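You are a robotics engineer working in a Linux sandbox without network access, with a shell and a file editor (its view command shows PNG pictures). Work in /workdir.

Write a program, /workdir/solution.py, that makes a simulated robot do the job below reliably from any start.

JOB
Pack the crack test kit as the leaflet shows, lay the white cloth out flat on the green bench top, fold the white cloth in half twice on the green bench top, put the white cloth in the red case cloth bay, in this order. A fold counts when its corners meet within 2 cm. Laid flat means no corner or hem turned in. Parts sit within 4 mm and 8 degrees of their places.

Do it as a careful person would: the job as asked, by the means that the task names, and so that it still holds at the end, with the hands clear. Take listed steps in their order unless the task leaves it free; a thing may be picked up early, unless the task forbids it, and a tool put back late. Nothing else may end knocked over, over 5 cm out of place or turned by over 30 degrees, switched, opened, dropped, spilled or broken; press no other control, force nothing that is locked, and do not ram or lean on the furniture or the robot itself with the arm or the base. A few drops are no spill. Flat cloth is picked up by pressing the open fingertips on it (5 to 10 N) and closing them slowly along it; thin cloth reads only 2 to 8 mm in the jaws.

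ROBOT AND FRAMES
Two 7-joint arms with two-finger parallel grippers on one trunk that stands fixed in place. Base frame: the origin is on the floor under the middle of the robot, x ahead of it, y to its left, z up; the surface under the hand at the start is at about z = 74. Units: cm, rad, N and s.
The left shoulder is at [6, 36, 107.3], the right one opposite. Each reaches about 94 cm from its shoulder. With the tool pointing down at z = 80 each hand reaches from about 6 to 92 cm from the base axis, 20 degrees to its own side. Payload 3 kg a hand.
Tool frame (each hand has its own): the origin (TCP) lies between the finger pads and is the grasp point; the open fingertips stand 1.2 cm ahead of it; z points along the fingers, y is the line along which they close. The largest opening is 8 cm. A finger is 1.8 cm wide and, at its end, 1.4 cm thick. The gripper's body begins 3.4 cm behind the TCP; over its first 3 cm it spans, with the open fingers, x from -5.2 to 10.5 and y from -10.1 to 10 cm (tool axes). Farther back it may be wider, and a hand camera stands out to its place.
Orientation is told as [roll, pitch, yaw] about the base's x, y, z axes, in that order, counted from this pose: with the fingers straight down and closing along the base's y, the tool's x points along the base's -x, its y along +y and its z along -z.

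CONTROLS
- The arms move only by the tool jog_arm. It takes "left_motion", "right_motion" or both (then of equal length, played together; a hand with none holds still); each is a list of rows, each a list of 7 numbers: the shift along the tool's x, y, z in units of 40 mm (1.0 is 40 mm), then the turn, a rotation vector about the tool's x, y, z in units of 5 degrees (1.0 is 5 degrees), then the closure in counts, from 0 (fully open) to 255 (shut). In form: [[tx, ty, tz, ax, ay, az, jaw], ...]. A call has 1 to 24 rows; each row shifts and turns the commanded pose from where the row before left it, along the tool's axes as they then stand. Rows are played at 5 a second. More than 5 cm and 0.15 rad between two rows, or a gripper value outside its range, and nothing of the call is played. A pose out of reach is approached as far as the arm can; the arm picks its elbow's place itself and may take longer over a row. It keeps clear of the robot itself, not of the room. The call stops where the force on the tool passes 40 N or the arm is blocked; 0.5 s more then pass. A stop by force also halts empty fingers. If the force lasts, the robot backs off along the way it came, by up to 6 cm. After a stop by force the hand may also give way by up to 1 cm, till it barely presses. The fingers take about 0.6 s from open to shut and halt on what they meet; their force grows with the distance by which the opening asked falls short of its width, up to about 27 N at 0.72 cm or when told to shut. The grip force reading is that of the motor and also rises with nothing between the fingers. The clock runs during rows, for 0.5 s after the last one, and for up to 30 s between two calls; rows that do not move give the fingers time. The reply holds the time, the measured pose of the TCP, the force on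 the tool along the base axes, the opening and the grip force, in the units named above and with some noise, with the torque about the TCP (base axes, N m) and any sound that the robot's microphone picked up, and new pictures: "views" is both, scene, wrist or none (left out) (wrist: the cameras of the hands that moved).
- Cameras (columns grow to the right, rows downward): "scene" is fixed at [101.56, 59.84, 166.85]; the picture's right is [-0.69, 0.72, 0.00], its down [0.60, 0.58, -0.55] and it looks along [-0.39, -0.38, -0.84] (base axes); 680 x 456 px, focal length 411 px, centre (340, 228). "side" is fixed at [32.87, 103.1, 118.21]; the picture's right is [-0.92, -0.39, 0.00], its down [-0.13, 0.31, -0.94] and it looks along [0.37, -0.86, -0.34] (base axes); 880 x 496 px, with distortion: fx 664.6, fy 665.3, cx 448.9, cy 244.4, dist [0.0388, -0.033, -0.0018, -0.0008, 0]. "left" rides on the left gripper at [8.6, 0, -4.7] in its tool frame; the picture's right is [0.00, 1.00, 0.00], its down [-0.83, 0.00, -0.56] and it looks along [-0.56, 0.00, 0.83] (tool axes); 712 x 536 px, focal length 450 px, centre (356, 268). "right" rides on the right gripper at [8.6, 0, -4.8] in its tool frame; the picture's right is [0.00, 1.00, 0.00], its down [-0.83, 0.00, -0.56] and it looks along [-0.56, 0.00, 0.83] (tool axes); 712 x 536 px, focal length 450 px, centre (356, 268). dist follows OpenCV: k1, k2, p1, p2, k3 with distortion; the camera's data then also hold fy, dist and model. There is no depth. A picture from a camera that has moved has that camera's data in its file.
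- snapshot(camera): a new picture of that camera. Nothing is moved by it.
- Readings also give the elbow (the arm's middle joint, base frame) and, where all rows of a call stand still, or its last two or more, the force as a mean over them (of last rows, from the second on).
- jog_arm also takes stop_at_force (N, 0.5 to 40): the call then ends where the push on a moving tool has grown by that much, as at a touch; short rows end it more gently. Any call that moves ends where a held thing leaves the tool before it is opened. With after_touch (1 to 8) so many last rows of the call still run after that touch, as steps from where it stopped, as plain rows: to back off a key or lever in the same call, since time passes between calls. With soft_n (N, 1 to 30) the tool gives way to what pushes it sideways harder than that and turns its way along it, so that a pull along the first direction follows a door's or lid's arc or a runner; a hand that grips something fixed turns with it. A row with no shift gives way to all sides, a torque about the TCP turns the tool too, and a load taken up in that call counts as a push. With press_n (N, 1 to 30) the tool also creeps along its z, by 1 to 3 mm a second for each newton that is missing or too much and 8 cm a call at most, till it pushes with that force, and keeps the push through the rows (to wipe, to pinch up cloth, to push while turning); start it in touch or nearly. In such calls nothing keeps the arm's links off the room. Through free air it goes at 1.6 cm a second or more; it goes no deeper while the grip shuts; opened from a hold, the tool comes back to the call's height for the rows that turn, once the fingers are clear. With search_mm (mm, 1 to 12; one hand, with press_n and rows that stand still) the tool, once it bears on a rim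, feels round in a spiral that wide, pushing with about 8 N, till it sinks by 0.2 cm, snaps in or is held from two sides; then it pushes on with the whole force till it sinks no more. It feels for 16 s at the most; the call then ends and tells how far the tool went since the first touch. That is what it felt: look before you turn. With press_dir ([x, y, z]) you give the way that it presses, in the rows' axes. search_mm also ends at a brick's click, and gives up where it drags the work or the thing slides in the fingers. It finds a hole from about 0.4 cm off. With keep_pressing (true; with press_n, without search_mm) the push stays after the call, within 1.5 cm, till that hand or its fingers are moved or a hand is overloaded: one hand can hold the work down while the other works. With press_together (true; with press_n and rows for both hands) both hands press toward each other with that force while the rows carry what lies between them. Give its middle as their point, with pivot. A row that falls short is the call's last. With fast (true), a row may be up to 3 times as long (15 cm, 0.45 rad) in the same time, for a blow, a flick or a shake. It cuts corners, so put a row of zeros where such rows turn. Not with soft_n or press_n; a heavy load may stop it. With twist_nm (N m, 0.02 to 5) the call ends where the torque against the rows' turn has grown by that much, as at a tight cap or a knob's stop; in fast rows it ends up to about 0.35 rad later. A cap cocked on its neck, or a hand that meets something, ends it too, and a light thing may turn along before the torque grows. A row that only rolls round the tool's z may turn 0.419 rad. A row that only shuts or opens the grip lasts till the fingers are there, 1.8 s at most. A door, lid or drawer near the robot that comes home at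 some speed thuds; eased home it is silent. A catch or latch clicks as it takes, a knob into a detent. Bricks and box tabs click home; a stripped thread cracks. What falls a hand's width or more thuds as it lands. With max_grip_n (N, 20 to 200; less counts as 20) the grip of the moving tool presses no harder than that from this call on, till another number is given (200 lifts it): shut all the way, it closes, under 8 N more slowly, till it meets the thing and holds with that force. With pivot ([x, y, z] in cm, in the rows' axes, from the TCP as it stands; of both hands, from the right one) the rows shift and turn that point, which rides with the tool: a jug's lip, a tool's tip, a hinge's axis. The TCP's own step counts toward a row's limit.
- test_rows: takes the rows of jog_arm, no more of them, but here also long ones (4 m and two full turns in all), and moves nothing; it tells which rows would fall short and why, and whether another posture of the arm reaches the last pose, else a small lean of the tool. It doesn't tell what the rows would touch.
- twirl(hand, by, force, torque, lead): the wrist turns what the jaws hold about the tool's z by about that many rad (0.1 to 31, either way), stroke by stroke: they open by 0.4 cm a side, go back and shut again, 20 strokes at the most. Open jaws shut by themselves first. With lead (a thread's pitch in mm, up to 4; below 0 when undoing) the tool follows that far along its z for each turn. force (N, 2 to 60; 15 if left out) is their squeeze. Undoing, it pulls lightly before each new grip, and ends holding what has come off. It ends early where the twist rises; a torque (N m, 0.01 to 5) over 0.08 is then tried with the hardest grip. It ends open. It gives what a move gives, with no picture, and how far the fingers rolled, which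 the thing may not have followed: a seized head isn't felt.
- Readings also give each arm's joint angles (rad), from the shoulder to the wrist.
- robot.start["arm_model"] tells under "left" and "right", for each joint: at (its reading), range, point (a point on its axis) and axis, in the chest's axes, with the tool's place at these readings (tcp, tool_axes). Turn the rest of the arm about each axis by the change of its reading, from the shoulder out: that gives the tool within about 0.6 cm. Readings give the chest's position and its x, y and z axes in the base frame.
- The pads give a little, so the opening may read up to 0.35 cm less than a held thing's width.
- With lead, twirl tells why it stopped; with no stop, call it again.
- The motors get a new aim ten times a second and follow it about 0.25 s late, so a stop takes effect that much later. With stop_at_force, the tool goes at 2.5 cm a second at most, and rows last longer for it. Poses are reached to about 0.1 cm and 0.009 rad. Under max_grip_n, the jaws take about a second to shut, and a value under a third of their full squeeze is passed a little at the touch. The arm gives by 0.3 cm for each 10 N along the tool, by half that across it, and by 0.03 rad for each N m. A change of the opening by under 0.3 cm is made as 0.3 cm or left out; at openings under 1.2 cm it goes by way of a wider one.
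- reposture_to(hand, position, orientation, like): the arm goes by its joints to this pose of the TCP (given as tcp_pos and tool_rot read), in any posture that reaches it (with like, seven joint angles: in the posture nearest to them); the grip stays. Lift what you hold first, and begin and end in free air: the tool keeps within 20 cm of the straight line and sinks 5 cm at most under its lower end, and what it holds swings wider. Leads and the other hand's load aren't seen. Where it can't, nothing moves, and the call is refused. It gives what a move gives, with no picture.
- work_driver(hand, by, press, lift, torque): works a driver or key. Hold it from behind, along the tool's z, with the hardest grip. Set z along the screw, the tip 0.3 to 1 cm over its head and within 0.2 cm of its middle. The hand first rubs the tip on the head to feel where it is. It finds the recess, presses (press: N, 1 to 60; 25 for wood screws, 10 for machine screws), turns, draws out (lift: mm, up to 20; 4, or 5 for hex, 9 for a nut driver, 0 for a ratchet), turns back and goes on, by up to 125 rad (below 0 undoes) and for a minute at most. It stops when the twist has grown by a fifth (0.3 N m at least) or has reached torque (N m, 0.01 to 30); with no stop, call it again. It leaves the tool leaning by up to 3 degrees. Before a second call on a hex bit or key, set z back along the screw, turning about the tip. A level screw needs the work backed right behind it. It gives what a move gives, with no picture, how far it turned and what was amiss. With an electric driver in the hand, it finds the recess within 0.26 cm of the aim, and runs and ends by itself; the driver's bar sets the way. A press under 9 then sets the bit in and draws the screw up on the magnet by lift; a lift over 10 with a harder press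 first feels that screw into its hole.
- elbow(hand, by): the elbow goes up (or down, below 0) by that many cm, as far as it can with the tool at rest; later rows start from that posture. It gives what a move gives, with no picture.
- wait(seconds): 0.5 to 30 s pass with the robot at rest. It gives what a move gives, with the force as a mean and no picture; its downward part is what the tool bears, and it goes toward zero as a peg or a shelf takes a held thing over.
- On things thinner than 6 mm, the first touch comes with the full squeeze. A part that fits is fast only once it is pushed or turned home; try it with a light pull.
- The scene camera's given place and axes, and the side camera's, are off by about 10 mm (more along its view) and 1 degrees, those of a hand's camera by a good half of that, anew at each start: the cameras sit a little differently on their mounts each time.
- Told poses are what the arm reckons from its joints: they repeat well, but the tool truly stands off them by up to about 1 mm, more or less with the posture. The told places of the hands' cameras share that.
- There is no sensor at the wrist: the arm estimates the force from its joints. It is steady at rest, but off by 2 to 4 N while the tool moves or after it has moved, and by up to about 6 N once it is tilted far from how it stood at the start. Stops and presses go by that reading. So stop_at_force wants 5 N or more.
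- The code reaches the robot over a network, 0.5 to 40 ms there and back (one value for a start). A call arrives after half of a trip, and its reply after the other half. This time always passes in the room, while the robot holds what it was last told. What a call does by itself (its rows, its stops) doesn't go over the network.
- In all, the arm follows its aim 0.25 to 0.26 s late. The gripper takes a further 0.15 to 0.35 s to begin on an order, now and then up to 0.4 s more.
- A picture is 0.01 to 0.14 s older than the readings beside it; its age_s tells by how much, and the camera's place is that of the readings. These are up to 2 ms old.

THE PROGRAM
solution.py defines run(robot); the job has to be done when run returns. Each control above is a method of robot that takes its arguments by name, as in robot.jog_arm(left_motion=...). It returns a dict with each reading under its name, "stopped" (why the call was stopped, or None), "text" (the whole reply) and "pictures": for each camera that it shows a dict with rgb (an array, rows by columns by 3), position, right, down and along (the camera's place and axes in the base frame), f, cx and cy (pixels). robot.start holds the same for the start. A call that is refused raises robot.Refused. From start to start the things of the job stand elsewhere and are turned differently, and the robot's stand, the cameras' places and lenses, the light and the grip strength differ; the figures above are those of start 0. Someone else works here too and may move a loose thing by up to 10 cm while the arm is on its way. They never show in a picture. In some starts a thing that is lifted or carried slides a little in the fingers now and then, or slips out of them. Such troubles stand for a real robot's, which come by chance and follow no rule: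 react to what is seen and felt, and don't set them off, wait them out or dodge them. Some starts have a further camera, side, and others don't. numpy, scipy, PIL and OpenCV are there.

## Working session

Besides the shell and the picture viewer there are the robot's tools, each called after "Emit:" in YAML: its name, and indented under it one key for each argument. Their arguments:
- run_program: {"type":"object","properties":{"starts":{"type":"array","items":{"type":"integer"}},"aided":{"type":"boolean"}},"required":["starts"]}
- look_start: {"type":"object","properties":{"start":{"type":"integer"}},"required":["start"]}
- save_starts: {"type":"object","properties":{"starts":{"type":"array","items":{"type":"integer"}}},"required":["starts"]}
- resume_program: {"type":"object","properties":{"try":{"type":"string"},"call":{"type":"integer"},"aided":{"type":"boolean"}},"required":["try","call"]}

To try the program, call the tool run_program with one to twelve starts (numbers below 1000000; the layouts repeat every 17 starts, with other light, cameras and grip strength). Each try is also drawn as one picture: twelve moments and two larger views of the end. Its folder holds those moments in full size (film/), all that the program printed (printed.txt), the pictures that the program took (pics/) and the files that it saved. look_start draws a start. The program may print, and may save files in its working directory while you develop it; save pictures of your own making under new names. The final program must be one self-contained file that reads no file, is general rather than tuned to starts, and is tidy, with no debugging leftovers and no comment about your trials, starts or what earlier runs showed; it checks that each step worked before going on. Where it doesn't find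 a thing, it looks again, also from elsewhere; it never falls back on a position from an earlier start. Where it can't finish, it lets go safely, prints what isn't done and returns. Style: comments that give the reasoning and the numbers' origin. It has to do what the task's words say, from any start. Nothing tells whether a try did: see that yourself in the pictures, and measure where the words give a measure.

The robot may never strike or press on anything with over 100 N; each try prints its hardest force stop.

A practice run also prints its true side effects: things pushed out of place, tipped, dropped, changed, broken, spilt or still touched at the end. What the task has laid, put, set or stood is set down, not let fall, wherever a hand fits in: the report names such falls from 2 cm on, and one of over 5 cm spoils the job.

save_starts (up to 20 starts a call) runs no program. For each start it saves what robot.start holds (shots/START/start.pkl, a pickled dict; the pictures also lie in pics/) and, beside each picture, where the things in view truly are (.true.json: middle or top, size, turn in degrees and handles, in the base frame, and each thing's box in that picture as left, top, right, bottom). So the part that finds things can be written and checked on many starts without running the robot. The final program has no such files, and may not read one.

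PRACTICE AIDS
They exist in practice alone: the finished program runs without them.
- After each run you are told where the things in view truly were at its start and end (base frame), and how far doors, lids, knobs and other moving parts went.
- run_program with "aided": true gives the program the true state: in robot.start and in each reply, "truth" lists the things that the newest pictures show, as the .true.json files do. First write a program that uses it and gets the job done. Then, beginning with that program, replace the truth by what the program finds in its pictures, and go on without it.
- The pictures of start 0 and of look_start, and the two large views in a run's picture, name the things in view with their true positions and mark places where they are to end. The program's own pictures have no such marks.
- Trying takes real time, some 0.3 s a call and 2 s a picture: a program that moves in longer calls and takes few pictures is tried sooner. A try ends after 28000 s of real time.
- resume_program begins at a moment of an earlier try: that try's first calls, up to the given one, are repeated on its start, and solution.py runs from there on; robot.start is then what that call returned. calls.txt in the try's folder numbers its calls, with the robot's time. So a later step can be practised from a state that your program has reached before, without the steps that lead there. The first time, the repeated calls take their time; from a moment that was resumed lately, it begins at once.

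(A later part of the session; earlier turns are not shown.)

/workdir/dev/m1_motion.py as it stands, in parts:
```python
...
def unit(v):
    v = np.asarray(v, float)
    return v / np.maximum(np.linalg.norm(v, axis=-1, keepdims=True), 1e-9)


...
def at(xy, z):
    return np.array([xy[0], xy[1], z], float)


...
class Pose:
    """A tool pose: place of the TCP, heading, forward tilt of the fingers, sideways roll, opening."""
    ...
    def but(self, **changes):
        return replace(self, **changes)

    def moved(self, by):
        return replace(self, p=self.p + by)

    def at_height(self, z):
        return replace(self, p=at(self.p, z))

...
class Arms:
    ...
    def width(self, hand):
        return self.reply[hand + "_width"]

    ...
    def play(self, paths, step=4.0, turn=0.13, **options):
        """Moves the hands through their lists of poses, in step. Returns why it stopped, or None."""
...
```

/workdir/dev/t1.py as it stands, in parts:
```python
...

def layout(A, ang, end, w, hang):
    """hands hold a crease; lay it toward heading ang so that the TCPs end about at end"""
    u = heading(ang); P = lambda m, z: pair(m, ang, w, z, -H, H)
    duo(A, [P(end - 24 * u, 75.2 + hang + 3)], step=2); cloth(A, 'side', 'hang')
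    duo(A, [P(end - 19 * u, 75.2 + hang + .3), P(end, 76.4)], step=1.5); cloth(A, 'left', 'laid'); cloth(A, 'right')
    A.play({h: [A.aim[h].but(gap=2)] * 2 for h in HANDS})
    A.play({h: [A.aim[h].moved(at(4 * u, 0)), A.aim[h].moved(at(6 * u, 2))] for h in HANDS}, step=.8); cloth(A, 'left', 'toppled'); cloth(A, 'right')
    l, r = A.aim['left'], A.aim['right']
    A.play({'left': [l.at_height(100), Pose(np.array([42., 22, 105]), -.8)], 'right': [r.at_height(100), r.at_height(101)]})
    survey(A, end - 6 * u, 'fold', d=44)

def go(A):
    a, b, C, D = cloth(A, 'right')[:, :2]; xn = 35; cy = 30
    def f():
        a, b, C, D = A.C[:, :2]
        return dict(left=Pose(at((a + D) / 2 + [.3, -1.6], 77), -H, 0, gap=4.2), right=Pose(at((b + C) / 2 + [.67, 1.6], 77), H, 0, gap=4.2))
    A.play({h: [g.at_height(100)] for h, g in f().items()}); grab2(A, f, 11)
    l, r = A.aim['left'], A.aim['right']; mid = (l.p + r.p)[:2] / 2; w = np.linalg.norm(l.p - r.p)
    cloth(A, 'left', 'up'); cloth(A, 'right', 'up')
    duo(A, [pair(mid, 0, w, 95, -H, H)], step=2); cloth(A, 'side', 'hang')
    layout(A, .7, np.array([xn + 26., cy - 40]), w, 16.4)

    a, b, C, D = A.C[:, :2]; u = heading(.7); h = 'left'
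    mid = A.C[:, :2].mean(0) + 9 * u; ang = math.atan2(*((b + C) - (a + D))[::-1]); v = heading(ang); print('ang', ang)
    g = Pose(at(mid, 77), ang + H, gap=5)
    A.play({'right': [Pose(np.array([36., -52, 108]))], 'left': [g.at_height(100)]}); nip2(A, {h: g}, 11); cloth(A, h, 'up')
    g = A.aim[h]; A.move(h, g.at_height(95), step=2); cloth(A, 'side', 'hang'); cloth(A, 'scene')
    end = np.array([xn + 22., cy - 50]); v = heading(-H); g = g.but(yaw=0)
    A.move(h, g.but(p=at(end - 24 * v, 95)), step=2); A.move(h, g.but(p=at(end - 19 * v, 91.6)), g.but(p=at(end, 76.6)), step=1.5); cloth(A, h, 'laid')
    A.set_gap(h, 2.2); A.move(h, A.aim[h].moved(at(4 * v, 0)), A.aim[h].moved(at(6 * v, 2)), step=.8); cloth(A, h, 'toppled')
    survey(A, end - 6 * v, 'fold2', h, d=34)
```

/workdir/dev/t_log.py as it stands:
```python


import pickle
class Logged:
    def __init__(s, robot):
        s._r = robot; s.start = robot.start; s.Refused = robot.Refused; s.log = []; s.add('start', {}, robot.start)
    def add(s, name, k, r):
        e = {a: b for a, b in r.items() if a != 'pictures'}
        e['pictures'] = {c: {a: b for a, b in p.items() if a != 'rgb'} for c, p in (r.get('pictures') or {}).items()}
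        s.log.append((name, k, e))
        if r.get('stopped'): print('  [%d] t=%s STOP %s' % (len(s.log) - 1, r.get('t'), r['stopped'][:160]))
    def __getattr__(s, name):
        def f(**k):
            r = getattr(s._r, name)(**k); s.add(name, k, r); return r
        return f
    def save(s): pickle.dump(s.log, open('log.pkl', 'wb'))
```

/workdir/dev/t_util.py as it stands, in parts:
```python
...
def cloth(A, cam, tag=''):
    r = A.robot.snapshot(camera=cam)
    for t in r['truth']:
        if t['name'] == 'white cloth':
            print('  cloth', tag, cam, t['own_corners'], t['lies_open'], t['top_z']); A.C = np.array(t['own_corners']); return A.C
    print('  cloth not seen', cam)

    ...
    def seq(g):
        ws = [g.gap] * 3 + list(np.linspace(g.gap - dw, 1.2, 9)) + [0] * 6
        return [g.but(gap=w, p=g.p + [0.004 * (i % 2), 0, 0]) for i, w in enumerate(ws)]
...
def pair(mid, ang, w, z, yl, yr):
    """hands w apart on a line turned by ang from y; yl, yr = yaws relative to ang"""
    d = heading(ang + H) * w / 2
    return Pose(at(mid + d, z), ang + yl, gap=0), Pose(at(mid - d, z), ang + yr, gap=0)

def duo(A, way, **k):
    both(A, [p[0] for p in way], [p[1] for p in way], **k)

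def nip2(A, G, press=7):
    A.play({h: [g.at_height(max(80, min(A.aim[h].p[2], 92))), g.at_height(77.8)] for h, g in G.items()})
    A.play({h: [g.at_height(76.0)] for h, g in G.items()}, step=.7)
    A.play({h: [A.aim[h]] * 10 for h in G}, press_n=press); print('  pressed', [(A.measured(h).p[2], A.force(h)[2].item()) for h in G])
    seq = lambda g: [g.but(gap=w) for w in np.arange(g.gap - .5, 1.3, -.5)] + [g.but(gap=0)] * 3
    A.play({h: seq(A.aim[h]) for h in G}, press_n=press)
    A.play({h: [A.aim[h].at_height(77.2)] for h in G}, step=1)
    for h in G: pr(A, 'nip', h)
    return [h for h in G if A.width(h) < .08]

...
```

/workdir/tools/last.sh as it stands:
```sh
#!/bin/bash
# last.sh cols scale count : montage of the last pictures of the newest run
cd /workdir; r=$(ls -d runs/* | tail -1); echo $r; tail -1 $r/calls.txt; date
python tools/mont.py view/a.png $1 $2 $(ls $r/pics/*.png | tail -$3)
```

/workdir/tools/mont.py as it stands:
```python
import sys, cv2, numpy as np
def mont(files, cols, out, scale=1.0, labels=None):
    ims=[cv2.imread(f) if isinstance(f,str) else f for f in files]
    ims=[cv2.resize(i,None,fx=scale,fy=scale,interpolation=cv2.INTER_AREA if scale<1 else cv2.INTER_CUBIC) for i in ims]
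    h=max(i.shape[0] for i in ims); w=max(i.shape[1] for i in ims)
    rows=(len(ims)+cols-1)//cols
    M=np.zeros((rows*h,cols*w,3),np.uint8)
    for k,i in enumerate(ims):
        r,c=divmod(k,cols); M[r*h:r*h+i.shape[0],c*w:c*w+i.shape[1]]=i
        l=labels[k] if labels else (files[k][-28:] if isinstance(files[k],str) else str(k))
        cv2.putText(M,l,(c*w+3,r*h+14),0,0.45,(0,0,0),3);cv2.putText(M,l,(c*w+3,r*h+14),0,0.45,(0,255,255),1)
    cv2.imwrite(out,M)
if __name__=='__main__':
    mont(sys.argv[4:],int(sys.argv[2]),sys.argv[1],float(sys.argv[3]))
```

View /workdir/view/a.png

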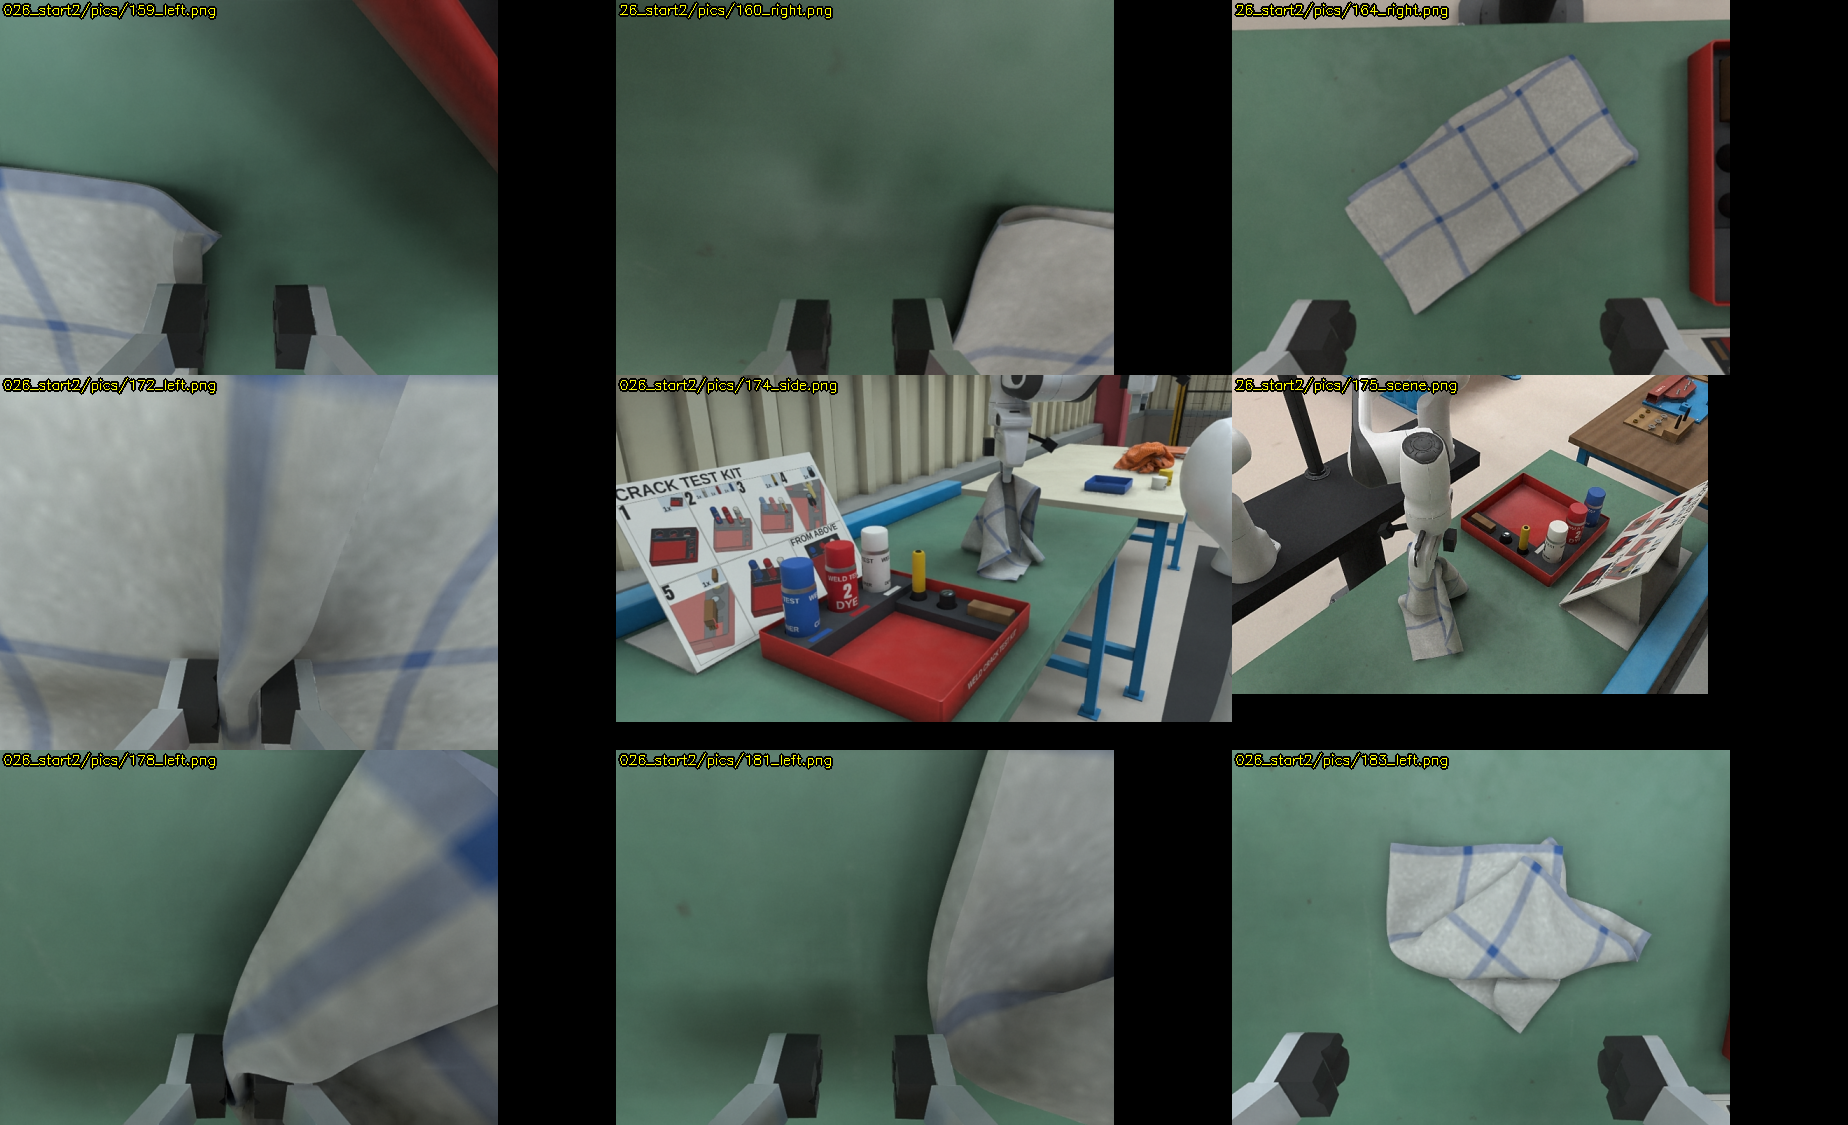

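```bash
cd /workdir
grep -n snapshot runs/026_start2/calls.txt | tail -9
python - <<'E'
s=open('dev/e_mid.py').read()
s=s[:s.index('def go(A)')]
s+='''def go(A):
    a, b, C, D = cloth(A, 'right')[:, :2]; xn = 35; cy = 30
    v = unit((b + C) - (a + D)); u = np.array([-v[1], v[0]]); ang = math.atan2(v[1], v[0]); mid = A.C[:, :2].mean(0)
    G = dict(left=Pose(at(mid + 16.3 * u, 77), ang - H, gap=4.2), right=Pose(at(mid + 2.2 * u, 77), ang + H, gap=4.2)); print(ang, G)
    A.play({h: [g.at_height(100)] for h, g in G.items()})
    A.play({h: [g.at_height(80)] for h, g in G.items()}); cloth(A, 'left', 'over'); cloth(A, 'right')
    nip2(A, G, 11); cloth(A, 'left', 'up'); cloth(A, 'right', 'up')
    l, r = A.aim['left'], A.aim['right']; mid = (l.p + r.p)[:2] / 2; w = np.linalg.norm(l.p - r.p)
    duo(A, [pair(mid, ang, w, 95, -H, H)], step=2); cloth(A, 'side', 'hang')
    layout(A, 0, np.array([xn + 27., cy - 42]), w, 16.4)
'''
s=s.replace("A.aim[h].moved(at(4 * u, 0)), A.aim[h].moved(at(6 * u, 2))","A.aim[h].moved(at(2.5 * u, .3)), A.aim[h].moved(at(4.5 * u, 2.5))").replace("d=44","d=34")
open('dev/t1.py','w').write(s)
E
cat dev/m1_motion.py dev/m2_room.py dev/t_log.py dev/t_util.py dev/t1.py > solution.py
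```

```text
129:129 234.5 s snapshot
130:130 234.6 s snapshot
133:133 242.1 s snapshot
140:140 256.9 s snapshot
142:142 259.4 s snapshot
143:143 259.4 s snapshot
146:146 266.5 s snapshot
149:149 270.0 s snapshot
151:151 272.1 s snapshot
```

Emit:
resume_program:
  try: "026_start2"
  call: 133
  aided: true

```text
start 2: the program ran to its end; ended at 282 s after 26 calls; force stops 0; side effects: none; picture: runs/027_start2/film.png
truly, at the start (base frame, cm): blue cleaner can middle [62.7, -0.9, 81.5], turned 39.0 degrees; red dye can middle [53.6, 5.8, 81.5], turned -50.0 degrees; white developer can middle [44.2, 0.7, 81.5], turned -156.0 degrees; inspection torch middle [71.4, 9.2, 79.6], turned 99.0 degrees; stand magnifier middle [55.2, -7.4, 76.3], turned -77.0 degrees; brass block brush middle [42.8, -10.8, 76.0], turned -20.0 degrees; white cloth middle [60.1, -25.0, 74.6], its own corners [[48.9, -22.8, 74.2], [40.4, -38.3, 74.1], [73.2, -30.1, 74.1], [80.2, -10.2, 74.1]], 54% lying open; green bench top top [65.5, 0.0, 74.0], turned -90.0 degrees; red case cloth bay top [50.9, 33.8, 74.4], turned -90.0 degrees; red case middle [55.5, 30.0, 76.4], turned -90.0 degrees; test kit leaflet middle [86.1, 32.7, 87.3], turned -89.0 degrees
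truly, at the end (base frame, cm): blue cleaner can middle [67.4, 40.4, 81.9], turned 62.0 degrees; red dye can middle [67.4, 30.9, 81.9], turned -28.0 degrees; white developer can middle [67.4, 21.4, 81.9], turned -134.0 degrees; inspection torch middle [59.6, 18.5, 80.0], turned 122.0 degrees; stand magnifier middle [53.3, 18.7, 76.7], turned -54.0 degrees; brass block brush middle [44.7, 18.7, 76.4], turned -90.0 degrees; white cloth middle [56.1, -13.0, 74.2], its own corners [[39.0, -2.0, 74.1], [58.2, -32.5, 74.2], [59.8, -33.0, 74.1], [39.1, -2.5, 74.1]], 51% lying open; green bench top top [65.5, 0.0, 74.0], turned -90.0 degrees; red case cloth bay top [50.9, 33.9, 74.4], turned -90.0 degrees; red case middle [55.5, 30.0, 76.4], turned -90.0 degrees
  cloth  right [[38.5, -1.2, 74.1], [58.1, -32.9, 74.2], [59.5, -33.4, 74.1], [38.7, -1.8, 74.1]] 0.52 75.6
-1.0027393600771621 {'left': Pose(p=array([62.44005091, -8.55567841, 77.        ]), yaw=-2.5735356868720585, tilt=0.0, roll=0.0, gap=4.2), 'right': Pose(p=array([ 50.5544854 , -16.14141058,  77.        ]), yaw=0.5680569667177344, tilt=0.0, roll=0.0, gap=4.2)}
  cloth over left [[38.5, -1.2, 74.1], [58.1, -32.9, 74.2], [59.5, -33.4, 74.1], [38.7, -1.8, 74.1]] 0.52 75.6
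  cloth  right [[38.5, -1.2, 74.1], [58.1, -32.9, 74.2], [59.5, -33.4, 74.1], [38.7, -1.8, 74.1]] 0.52 75.6
  pressed [(np.float64(75.39), 7.76), (np.float64(75.48), 8.78)]
  [9] t=258.1 STOP stopped in row 4 (right hand): the held thing left the tool; the commanded pose is now the measured one
nip 259.5 [62.59, -8.53, 77.17] [0.003, 0.0, -2.571] [-0.2, -0.6, 1.9] 4.24 0.0 
nip 259.5 [50.56, -16.03, 77.16] [0.007, 0.0, 0.565] [-1.9, -1.3, 0.8] 4.16 0.1 
  cloth up left [[39.0, -2.0, 74.1], [58.2, -32.5, 74.2], [59.8, -33.0, 74.1], [39.1, -2.5, 74.1]] 0.51 75.7
  cloth up right [[39.0, -2.0, 74.1], [58.2, -32.5, 74.2], [59.8, -33.0, 74.1], [39.1, -2.5, 74.1]] 0.51 75.7
L 261.9 [62.48, -8.37, 94.95] [0.003, 0.005, -2.571] [-1.0, -0.3, 1.4] 0.0 15.8 
R 261.9 [50.6, -16.21, 95.04] [0.001, -0.007, 0.566] [-0.8, 0.8, 0.5] 0.0 14.1 
  cloth hang side [[39.0, -2.0, 74.1], [58.2, -32.5, 74.2], [59.8, -33.0, 74.1], [39.1, -2.5, 74.1]] 0.51 75.7
L 265.2 [37.86, -4.93, 94.51] [0.009, -0.002, -1.573] [0.5, 0.3, 2.0] 0.0 15.7 
R 265.2 [38.05, -19.16, 94.63] [-0.002, -0.004, 1.564] [0.4, -0.4, 0.6] 0.0 13.9 
  cloth hang side [[39.0, -2.0, 74.1], [58.2, -32.5, 74.2], [59.8, -33.0, 74.1], [39.1, -2.5, 74.1]] 0.51 75.7
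L 270.0 [61.97, -4.94, 76.49] [0.004, -0.004, -1.565] [-0.7, -1.6, 1.7] 0.0 15.6 
R 270.0 [62.08, -19.18, 76.43] [0.0, -0.003, 1.571] [-2.2, -1.9, 0.8] 0.0 14.0 
  cloth laid left [[39.0, -2.0, 74.1], [58.2, -32.5, 74.2], [59.8, -33.0, 74.1], [39.1, -2.5, 74.1]] 0.51 75.7
  cloth  right [[39.0, -2.0, 74.1], [58.2, -32.5, 74.2], [59.8, -33.0, 74.1], [39.1, -2.5, 74.1]] 0.51 75.7
  cloth toppled left [[39.0, -2.0, 74.1], [58.2, -32.5, 74.2], [59.8, -33.0, 74.1], [39.1, -2.5, 74.1]] 0.51 75.7
  cloth  right [[39.0, -2.0, 74.1], [58.2, -32.5, 74.2], [59.8, -33.0, 74.1], [39.1, -2.5, 74.1]] 0.51 75.7
  cloth fold right [[39.0, -2.0, 74.1], [58.2, -32.5, 74.2], [59.8, -33.0, 74.1], [39.1, -2.5, 74.1]] 0.51 75.7
```

```bash
cd /workdir; bash tools/last.sh 4 0.6 11
```

```text
runs/027_start2
159 282.1 s snapshot
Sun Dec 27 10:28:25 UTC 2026
```

View /workdir/view/a.png

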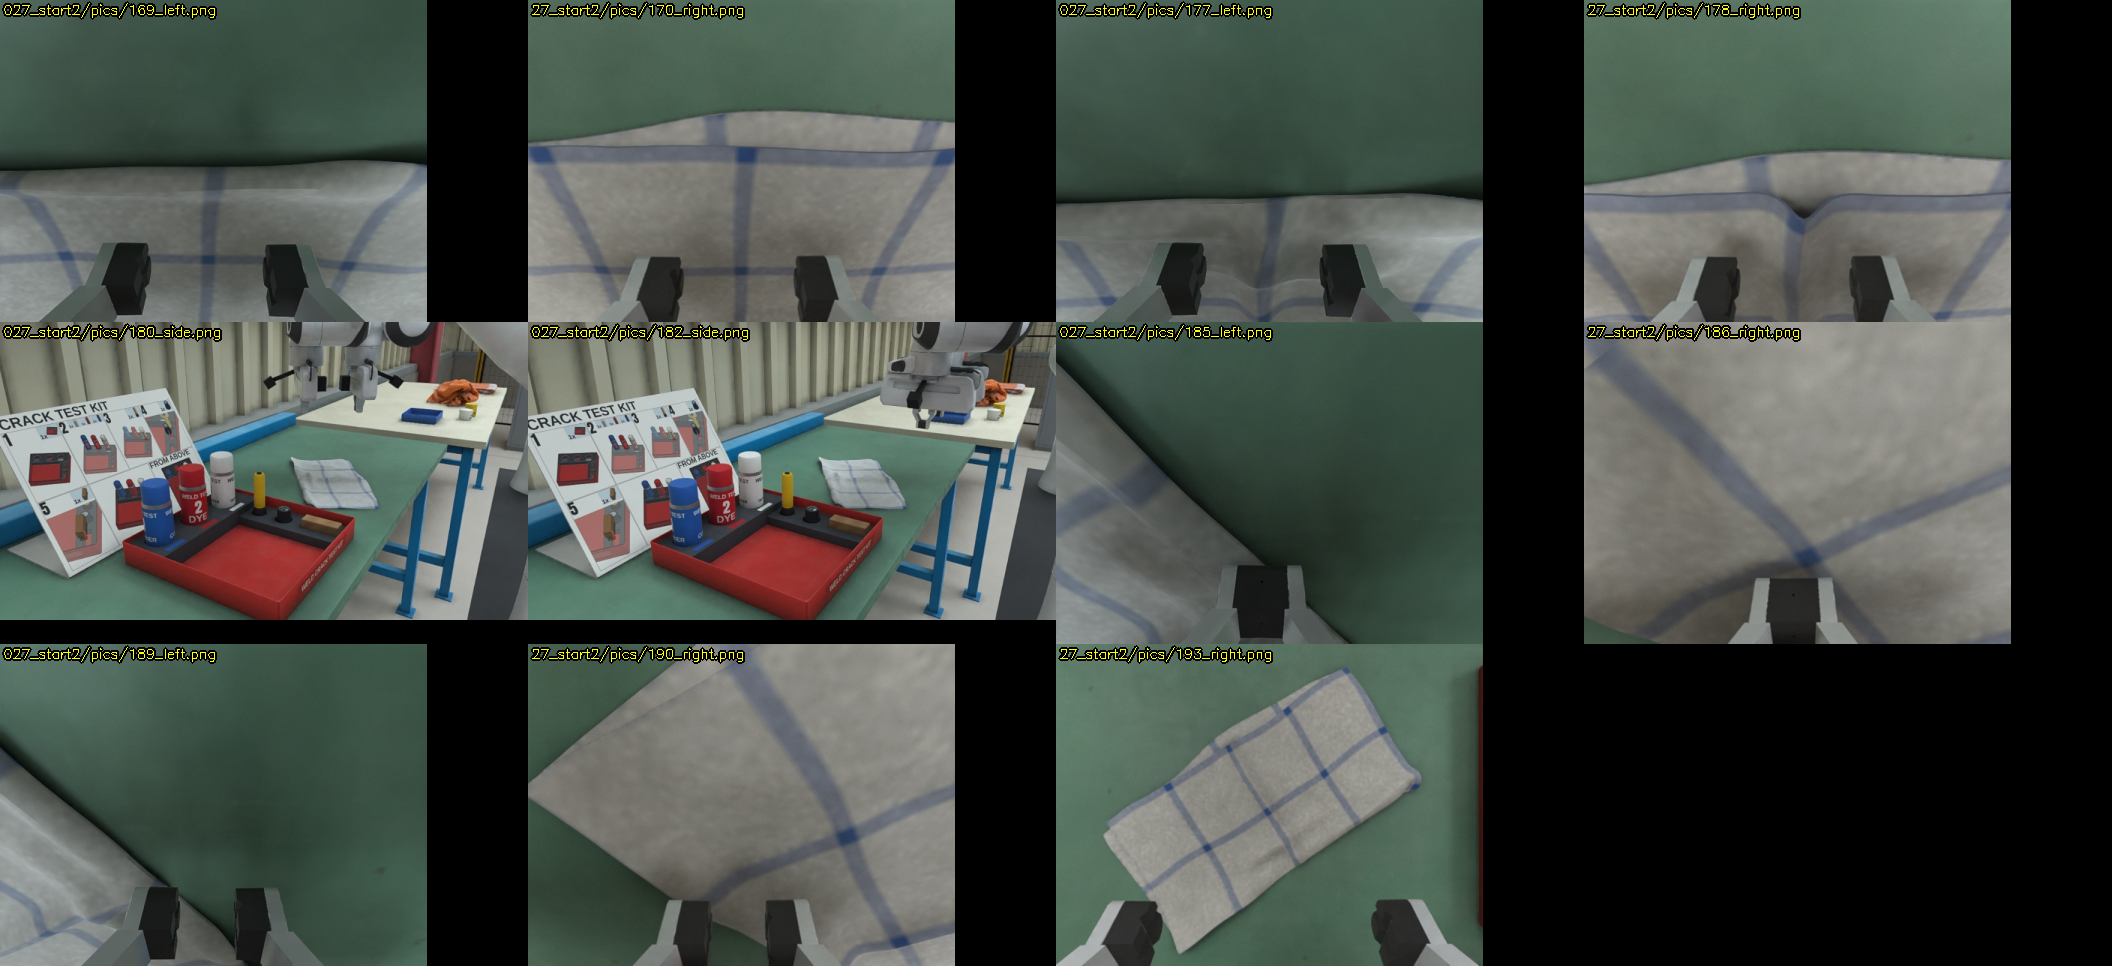

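```bash
cd /workdir
python - <<'E'
s=open('dev/t_util.py').read()
s=s.replace("""    A.play({h: seq(A.aim[h]) for h in G}, press_n=press)
    A.play({h: [A.aim[h].at_height(77.2)] for h in G}, step=1)
""","""    while A.play({h: seq(A.aim[h]) for h in G}, press_n=press):
        w = min(A.width(h) for h in G)
        for h in G: A.aim[h] = A.aim[h].but(gap=w)
    A.play({h: [A.aim[h].at_height(77.2)] for h in G}, step=1)
""")
open('dev/t_util.py','w').write(s)
E
sed -i 's/; print(ang, G)//' dev/t1.py
cat dev/m1_motion.py dev/m2_room.py dev/t_log.py dev/t_util.py dev/t1.py > solution.py
```

```text
(no output)
```

Emit:
resume_program:
  try: "026_start2"
  call: 133
  aided: true

```text
start 2: the program ran to its end; ended at 287 s after 26 calls; force stops 0; side effects: none; picture: runs/028_start2/film.png
truly, at the start (base frame, cm): blue cleaner can middle [62.7, -0.9, 81.5], turned 39.0 degrees; red dye can middle [53.6, 5.8, 81.5], turned -50.0 degrees; white developer can middle [44.2, 0.7, 81.5], turned -156.0 degrees; inspection torch middle [71.4, 9.2, 79.6], turned 99.0 degrees; stand magnifier middle [55.2, -7.4, 76.3], turned -77.0 degrees; brass block brush middle [42.8, -10.8, 76.0], turned -20.0 degrees; white cloth middle [60.1, -25.0, 74.6], its own corners [[48.9, -22.8, 74.2], [40.4, -38.3, 74.1], [73.2, -30.1, 74.1], [80.2, -10.2, 74.1]], 54% lying open; green bench top top [65.5, 0.0, 74.0], turned -90.0 degrees; red case cloth bay top [50.9, 33.8, 74.4], turned -90.0 degrees; red case middle [55.5, 30.0, 76.4], turned -90.0 degrees; test kit leaflet middle [86.1, 32.7, 87.3], turned -89.0 degrees
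truly, at the end (base frame, cm): blue cleaner can middle [67.4, 40.4, 81.9], turned 62.0 degrees; red dye can middle [67.4, 30.9, 81.9], turned -28.0 degrees; white developer can middle [67.4, 21.4, 81.9], turned -134.0 degrees; inspection torch middle [59.6, 18.5, 80.0], turned 122.0 degrees; stand magnifier middle [53.3, 18.7, 76.7], turned -54.0 degrees; brass block brush middle [44.7, 18.7, 76.4], turned -90.0 degrees; white cloth middle [52.1, -8.4, 75.0], its own corners [[45.0, -21.7, 74.1], [45.1, -20.0, 74.1], [49.4, -6.0, 74.1], [40.0, -3.1, 74.9]], 33% lying open; green bench top top [65.5, 0.0, 74.0], turned -90.0 degrees; red case cloth bay top [50.9, 33.9, 74.4], turned -90.0 degrees; red case middle [55.5, 30.0, 76.4], turned -90.0 degrees
  cloth  right [[38.5, -1.2, 74.1], [58.1, -32.9, 74.2], [59.5, -33.4, 74.1], [38.7, -1.8, 74.1]] 0.52 75.6
  cloth over left [[38.5, -1.2, 74.1], [58.1, -32.9, 74.2], [59.5, -33.4, 74.1], [38.7, -1.8, 74.1]] 0.52 75.6
  cloth  right [[38.5, -1.2, 74.1], [58.1, -32.9, 74.2], [59.5, -33.4, 74.1], [38.7, -1.8, 74.1]] 0.52 75.6
  pressed [(np.float64(75.38), 8.22), (np.float64(75.46), 8.35)]
nip 263.6 [62.46, -8.53, 76.59] [0.004, 0.0, -2.569] [-0.8, -0.9, 0.5] 0.25 3.0 
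nip 263.6 [50.44, -15.97, 76.76] [0.0, 0.004, 0.567] [0.1, -0.9, 1.3] 0.27 12.8 
  cloth up left [[39.5, -3.1, 74.2], [59.1, -31.1, 74.1], [61.7, -31.7, 74.1], [39.6, -2.8, 74.1]] 0.47 77.2
  cloth up right [[39.5, -3.1, 74.2], [59.1, -31.1, 74.1], [61.7, -31.7, 74.1], [39.6, -2.8, 74.1]] 0.47 77.2
L 266.3 [62.44, -8.41, 95.04] [0.004, 0.0, -2.569] [-0.4, 0.0, 0.3] 0.25 3.1 
R 266.3 [50.52, -16.21, 95.01] [0.0, 0.005, 0.567] [0.0, -0.2, 0.0] 0.27 12.4 
  cloth hang side [[47.1, -15.1, 76.9], [50.5, -17.6, 76.0], [60.8, -16.6, 74.1], [54.6, -3.7, 74.1]] 0.14 95.3
L 269.6 [37.96, -4.94, 94.66] [0.0, -0.002, -1.573] [-0.4, -1.5, 0.8] 0.25 3.1 
R 269.6 [38.06, -19.17, 94.69] [0.006, -0.005, 1.567] [-0.9, 0.0, 0.9] 0.27 13.1 
  cloth hang side [[36.8, -21.7, 76.4], [40.1, -20.1, 75.8], [47.1, -6.7, 74.2], [34.9, -4.8, 74.2]] 0.14 94.8
L 274.3 [62.01, -4.96, 76.53] [-0.001, 0.0, -1.573] [-0.7, 0.3, 1.4] 0.25 3.2 
R 274.3 [62.04, -19.09, 76.4] [0.002, 0.0, 1.574] [-1.0, -0.9, 2.0] 0.27 12.7 
  cloth laid left [[45.0, -21.7, 74.1], [45.2, -19.9, 74.1], [49.4, -6.0, 74.1], [40.3, -2.9, 74.6]] 0.31 78.9
  cloth  right [[45.0, -21.7, 74.1], [45.2, -19.9, 74.1], [49.4, -6.0, 74.1], [40.3, -2.8, 74.7]] 0.31 78.9
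  cloth toppled left [[45.0, -21.7, 74.1], [45.1, -20.0, 74.1], [49.4, -6.0, 74.1], [40.0, -3.1, 74.9]] 0.33 78.9
  cloth  right [[45.0, -21.7, 74.1], [45.1, -20.0, 74.1], [49.4, -6.0, 74.1], [40.0, -3.1, 74.9]] 0.33 78.9
  cloth fold right [[45.0, -21.7, 74.1], [45.1, -20.0, 74.1], [49.4, -6.0, 74.1], [40.0, -3.1, 74.9]] 0.33 78.9
```

```bash
cd /workdir; bash tools/last.sh 3 0.7 9
```

```text
runs/028_start2
159 286.6 s snapshot
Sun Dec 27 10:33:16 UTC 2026
```

View /workdir/view/a.png

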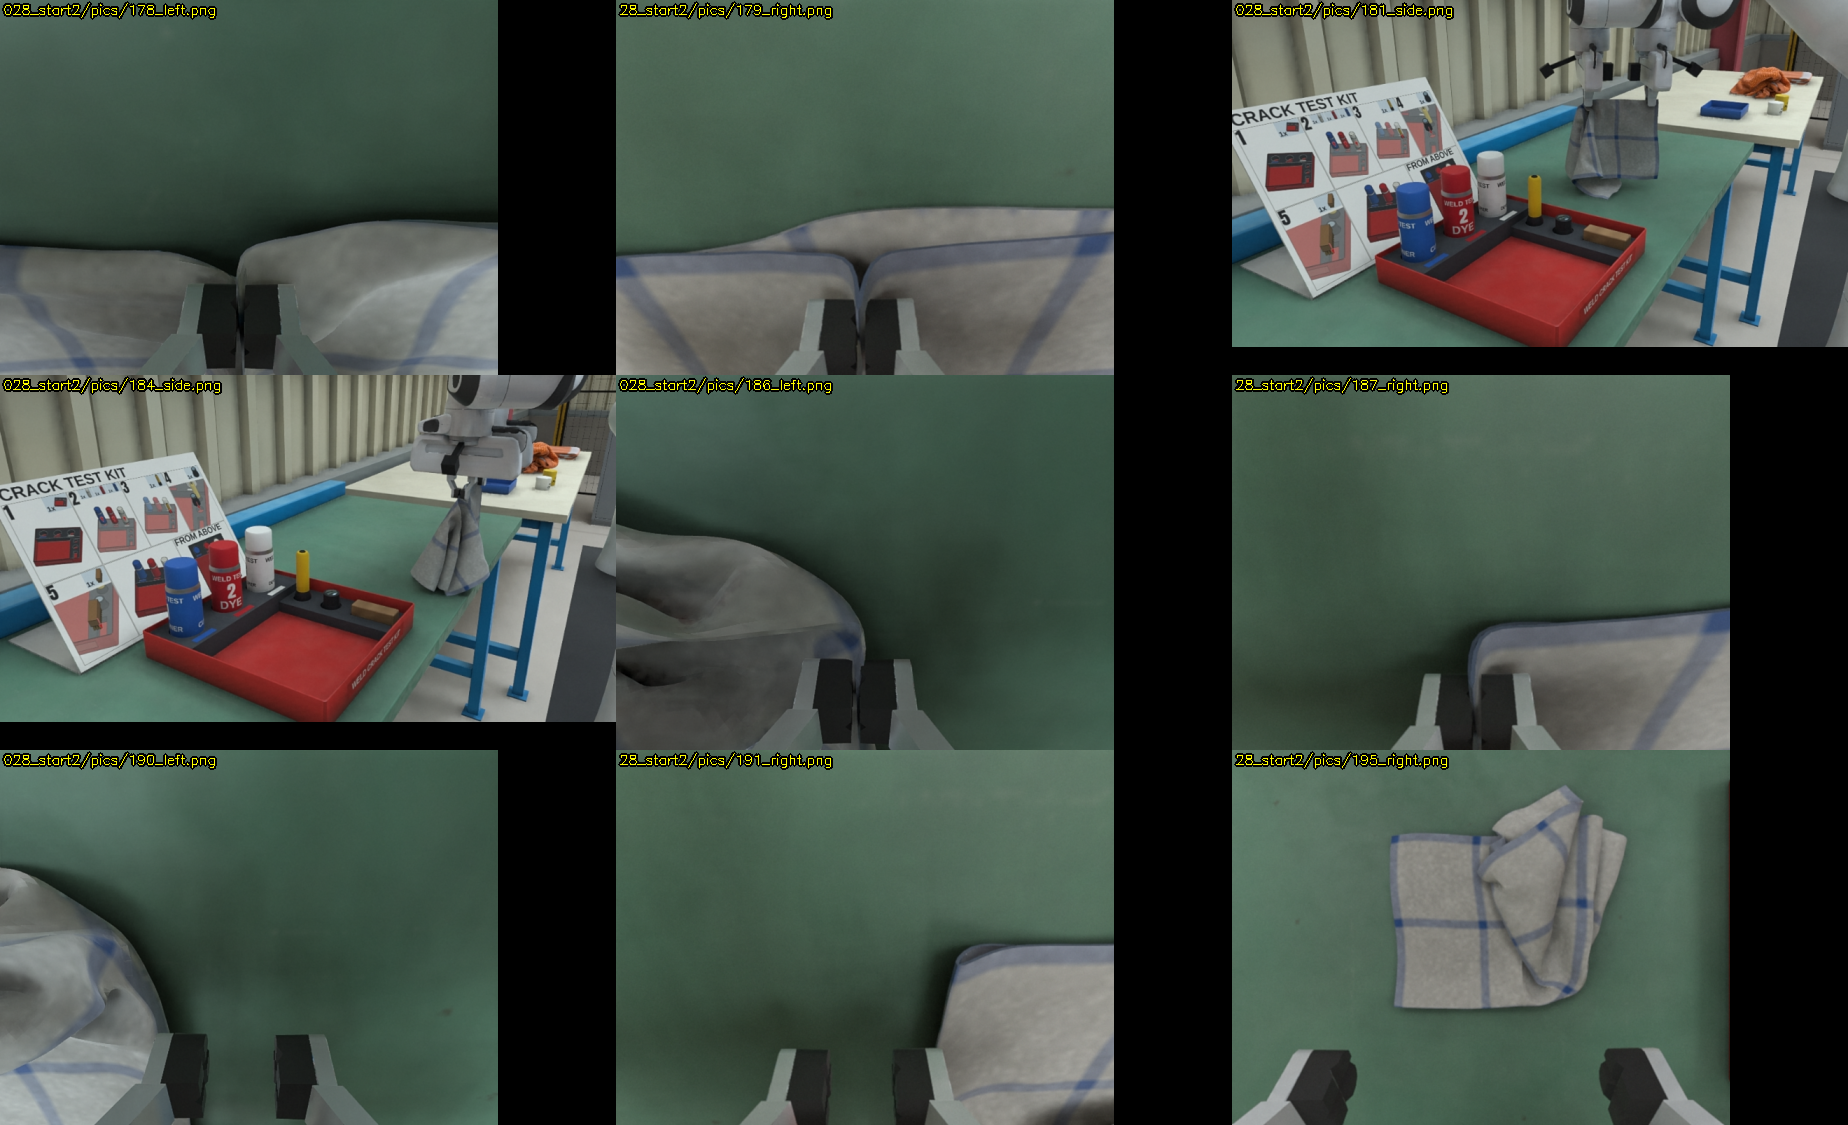

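```bash
cd /workdir
python - <<'E'
s=open('dev/t1.py').read()
s=s[:s.index('def layout')]
s+='''def go(A):
    a, b, C, D = cloth(A, 'right')[:, :2]; xn = 35; cy = 30
    v = unit((b + C) - (a + D)); u = np.array([-v[1], v[0]]); ang = math.atan2(v[1], v[0]); mid = A.C[:, :2].mean(0)
    for off, gap, press in [(0, 6, 25), (8, 8, 25), (-8, 4.2, 25), (4, 8, 12), (-4, 6, 18)]:
        print('trial', off, gap, press)
        G = dict(left=Pose(at(mid + 15.8 * u + off * v, 77), ang - H, gap=gap), right=Pose(at(mid + 2.2 * u + off * v, 77), ang + H, gap=gap))
        if off == 0: A.play({h: [g.at_height(100)] for h, g in G.items()})
        nip2(A, G, press); cloth(A, 'left', 'up'); A.robot.snapshot(camera='right')
        A.play({h: [A.aim[h].at_height(75.8)] for h in G}); A.play({h: [A.aim[h]] * 8 for h in G}, press_n=press)
        A.play({h: [A.aim[h].but(gap=gap)] * 2 for h in G}, press_n=press); A.play({h: [A.aim[h].at_height(80)] for h in G}); cloth(A, 'right', 'back')
'''
open('dev/t1.py','w').write(s)
E
cat dev/m1_motion.py dev/m2_room.py dev/t_log.py dev/t_util.py dev/t1.py > solution.py
```

```text
(no output)
```

Emit:
resume_program:
  try: "026_start2"
  call: 133
  aided: true

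```text
start 2: the program ran to its end; ended at 352 s after 62 calls; force stops 0; side effects: none; picture: runs/029_start2/film.png
truly, at the start (base frame, cm): blue cleaner can middle [62.7, -0.9, 81.5], turned 39.0 degrees; red dye can middle [53.6, 5.8, 81.5], turned -50.0 degrees; white developer can middle [44.2, 0.7, 81.5], turned -156.0 degrees; inspection torch middle [71.4, 9.2, 79.6], turned 99.0 degrees; stand magnifier middle [55.2, -7.4, 76.3], turned -77.0 degrees; brass block brush middle [42.8, -10.8, 76.0], turned -20.0 degrees; white cloth middle [60.1, -25.0, 74.6], its own corners [[48.9, -22.8, 74.2], [40.4, -38.3, 74.1], [73.2, -30.1, 74.1], [80.2, -10.2, 74.1]], 54% lying open; green bench top top [65.5, 0.0, 74.0], turned -90.0 degrees; red case cloth bay top [50.9, 33.8, 74.4], turned -90.0 degrees; red case middle [55.5, 30.0, 76.4], turned -90.0 degrees; test kit leaflet middle [86.1, 32.7, 87.3], turned -89.0 degrees
truly, at the end (base frame, cm): blue cleaner can middle [67.4, 40.4, 81.9], turned 62.0 degrees; red dye can middle [67.4, 30.9, 81.9], turned -28.0 degrees; white developer can middle [67.4, 21.4, 81.9], turned -134.0 degrees; inspection torch middle [59.6, 18.5, 80.0], turned 122.0 degrees; stand magnifier middle [53.3, 18.7, 76.7], turned -54.0 degrees; brass block brush middle [44.7, 18.7, 76.4], turned -90.0 degrees; white cloth middle [56.4, -13.0, 74.5], its own corners [[37.7, -6.7, 74.1], [60.3, -30.5, 74.4], [61.7, -30.9, 74.1], [38.6, -6.4, 74.1]], 46% lying open; green bench top top [65.5, 0.0, 74.0], turned -90.0 degrees; red case cloth bay top [50.9, 33.9, 74.4], turned -90.0 degrees; red case middle [55.5, 30.0, 76.4], turned -90.0 degrees
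  cloth  right [[38.5, -1.2, 74.1], [58.1, -32.9, 74.2], [59.5, -33.4, 74.1], [38.7, -1.8, 74.1]] 0.52 75.6
trial 0 6 25
  pressed [(np.float64(75.35), 19.93), (np.float64(75.46), 20.33)]
nip 260.1 [62.07, -8.86, 75.81] [0.0, 0.0, -2.571] [-1.5, -1.2, 1.2] 0.42 20.0 
nip 260.1 [50.45, -16.01, 76.11] [0.007, -0.002, 0.567] [-0.6, -0.7, 0.1] 1.23 17.3 
  cloth up left [[39.7, -2.4, 74.1], [57.8, -30.4, 74.2], [59.2, -30.7, 74.1], [39.9, -3.1, 74.1]] 0.46 77.2
  cloth back right [[38.6, -1.1, 74.1], [59.3, -32.1, 74.3], [60.6, -32.5, 74.1], [38.7, -1.8, 74.1]] 0.51 75.6
trial 8 8 25
  pressed [(np.float64(75.36), 19.23), (np.float64(75.48), 20.62)]
nip 285.7 [66.21, -15.44, 75.76] [0.003, 0.004, -2.569] [-1.4, -1.0, 0.9] 0.34 20.1 
nip 285.7 [55.0, -22.81, 76.08] [0.004, 0.002, 0.567] [1.5, 0.3, 0.6] 0.51 19.9 
  cloth up left [[40.7, -4.1, 74.1], [57.1, -29.0, 74.2], [58.5, -29.5, 74.1], [40.9, -4.9, 74.1]] 0.41 77.8
  cloth back right [[38.7, -4.0, 74.1], [59.3, -32.1, 74.2], [60.6, -32.4, 74.1], [38.9, -4.7, 74.1]] 0.49 76.1
trial -8 4.2 25
  pressed [(np.float64(75.38), 20.4), (np.float64(75.44), 20.15)]
nip 305.3 [57.79, -2.09, 75.98] [0.002, 0.0, -2.573] [-0.3, -0.8, 1.8] 0.21 3.6 
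nip 305.3 [46.2, -9.4, 76.17] [0.004, 0.0, 0.574] [-0.8, 0.1, 0.0] 0.3 7.0 
  cloth up left [[39.3, -5.2, 74.4], [59.4, -31.9, 74.3], [60.7, -32.2, 74.1], [39.0, -4.5, 74.1]] 0.47 76.8
  cloth back right [[38.1, -4.5, 74.1], [59.4, -31.9, 74.3], [60.7, -32.2, 74.1], [38.9, -5.6, 74.1]] 0.49 75.9
trial 4 8 12
  pressed [(np.float64(75.37), 9.0), (np.float64(75.49), 9.84)]
nip 325.6 [64.13, -12.16, 76.51] [0.004, -0.003, -2.575] [-1.9, -2.3, 1.9] 0.36 19.2 
nip 325.6 [52.78, -19.43, 76.6] [0.005, 0.002, 0.571] [1.0, 0.4, 1.4] 0.72 3.7 
  cloth up left [[39.5, -8.0, 74.1], [59.5, -28.3, 74.3], [60.5, -28.9, 74.1], [40.3, -8.5, 74.1]] 0.38 78.4
  cloth back right [[38.3, -6.3, 74.1], [61.2, -31.7, 74.4], [62.4, -32.1, 74.1], [39.1, -6.8, 74.1]] 0.48 76.2
trial -4 6 18
  pressed [(np.float64(75.38), 14.48), (np.float64(75.46), 14.32)]
nip 346.3 [59.85, -5.47, 76.31] [-0.002, 0.0, -2.576] [-0.5, -0.6, 1.7] 0.38 19.8 
nip 346.3 [48.41, -12.71, 76.4] [0.003, -0.002, 0.567] [-1.9, -0.9, 0.4] 0.34 20.2 
  cloth up left [[39.1, -8.9, 74.3], [60.3, -30.4, 74.3], [61.6, -30.8, 74.1], [39.7, -8.4, 74.1]] 0.42 78.2
  cloth back right [[37.7, -6.7, 74.1], [60.3, -30.5, 74.4], [61.7, -30.9, 74.1], [38.6, -6.4, 74.1]] 0.46 77.0
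```

```bash
cd /workdir; bash tools/last.sh 3 0.5 15
```

```text
runs/029_start2
195 352.0 s snapshot
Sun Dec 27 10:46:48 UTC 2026
```

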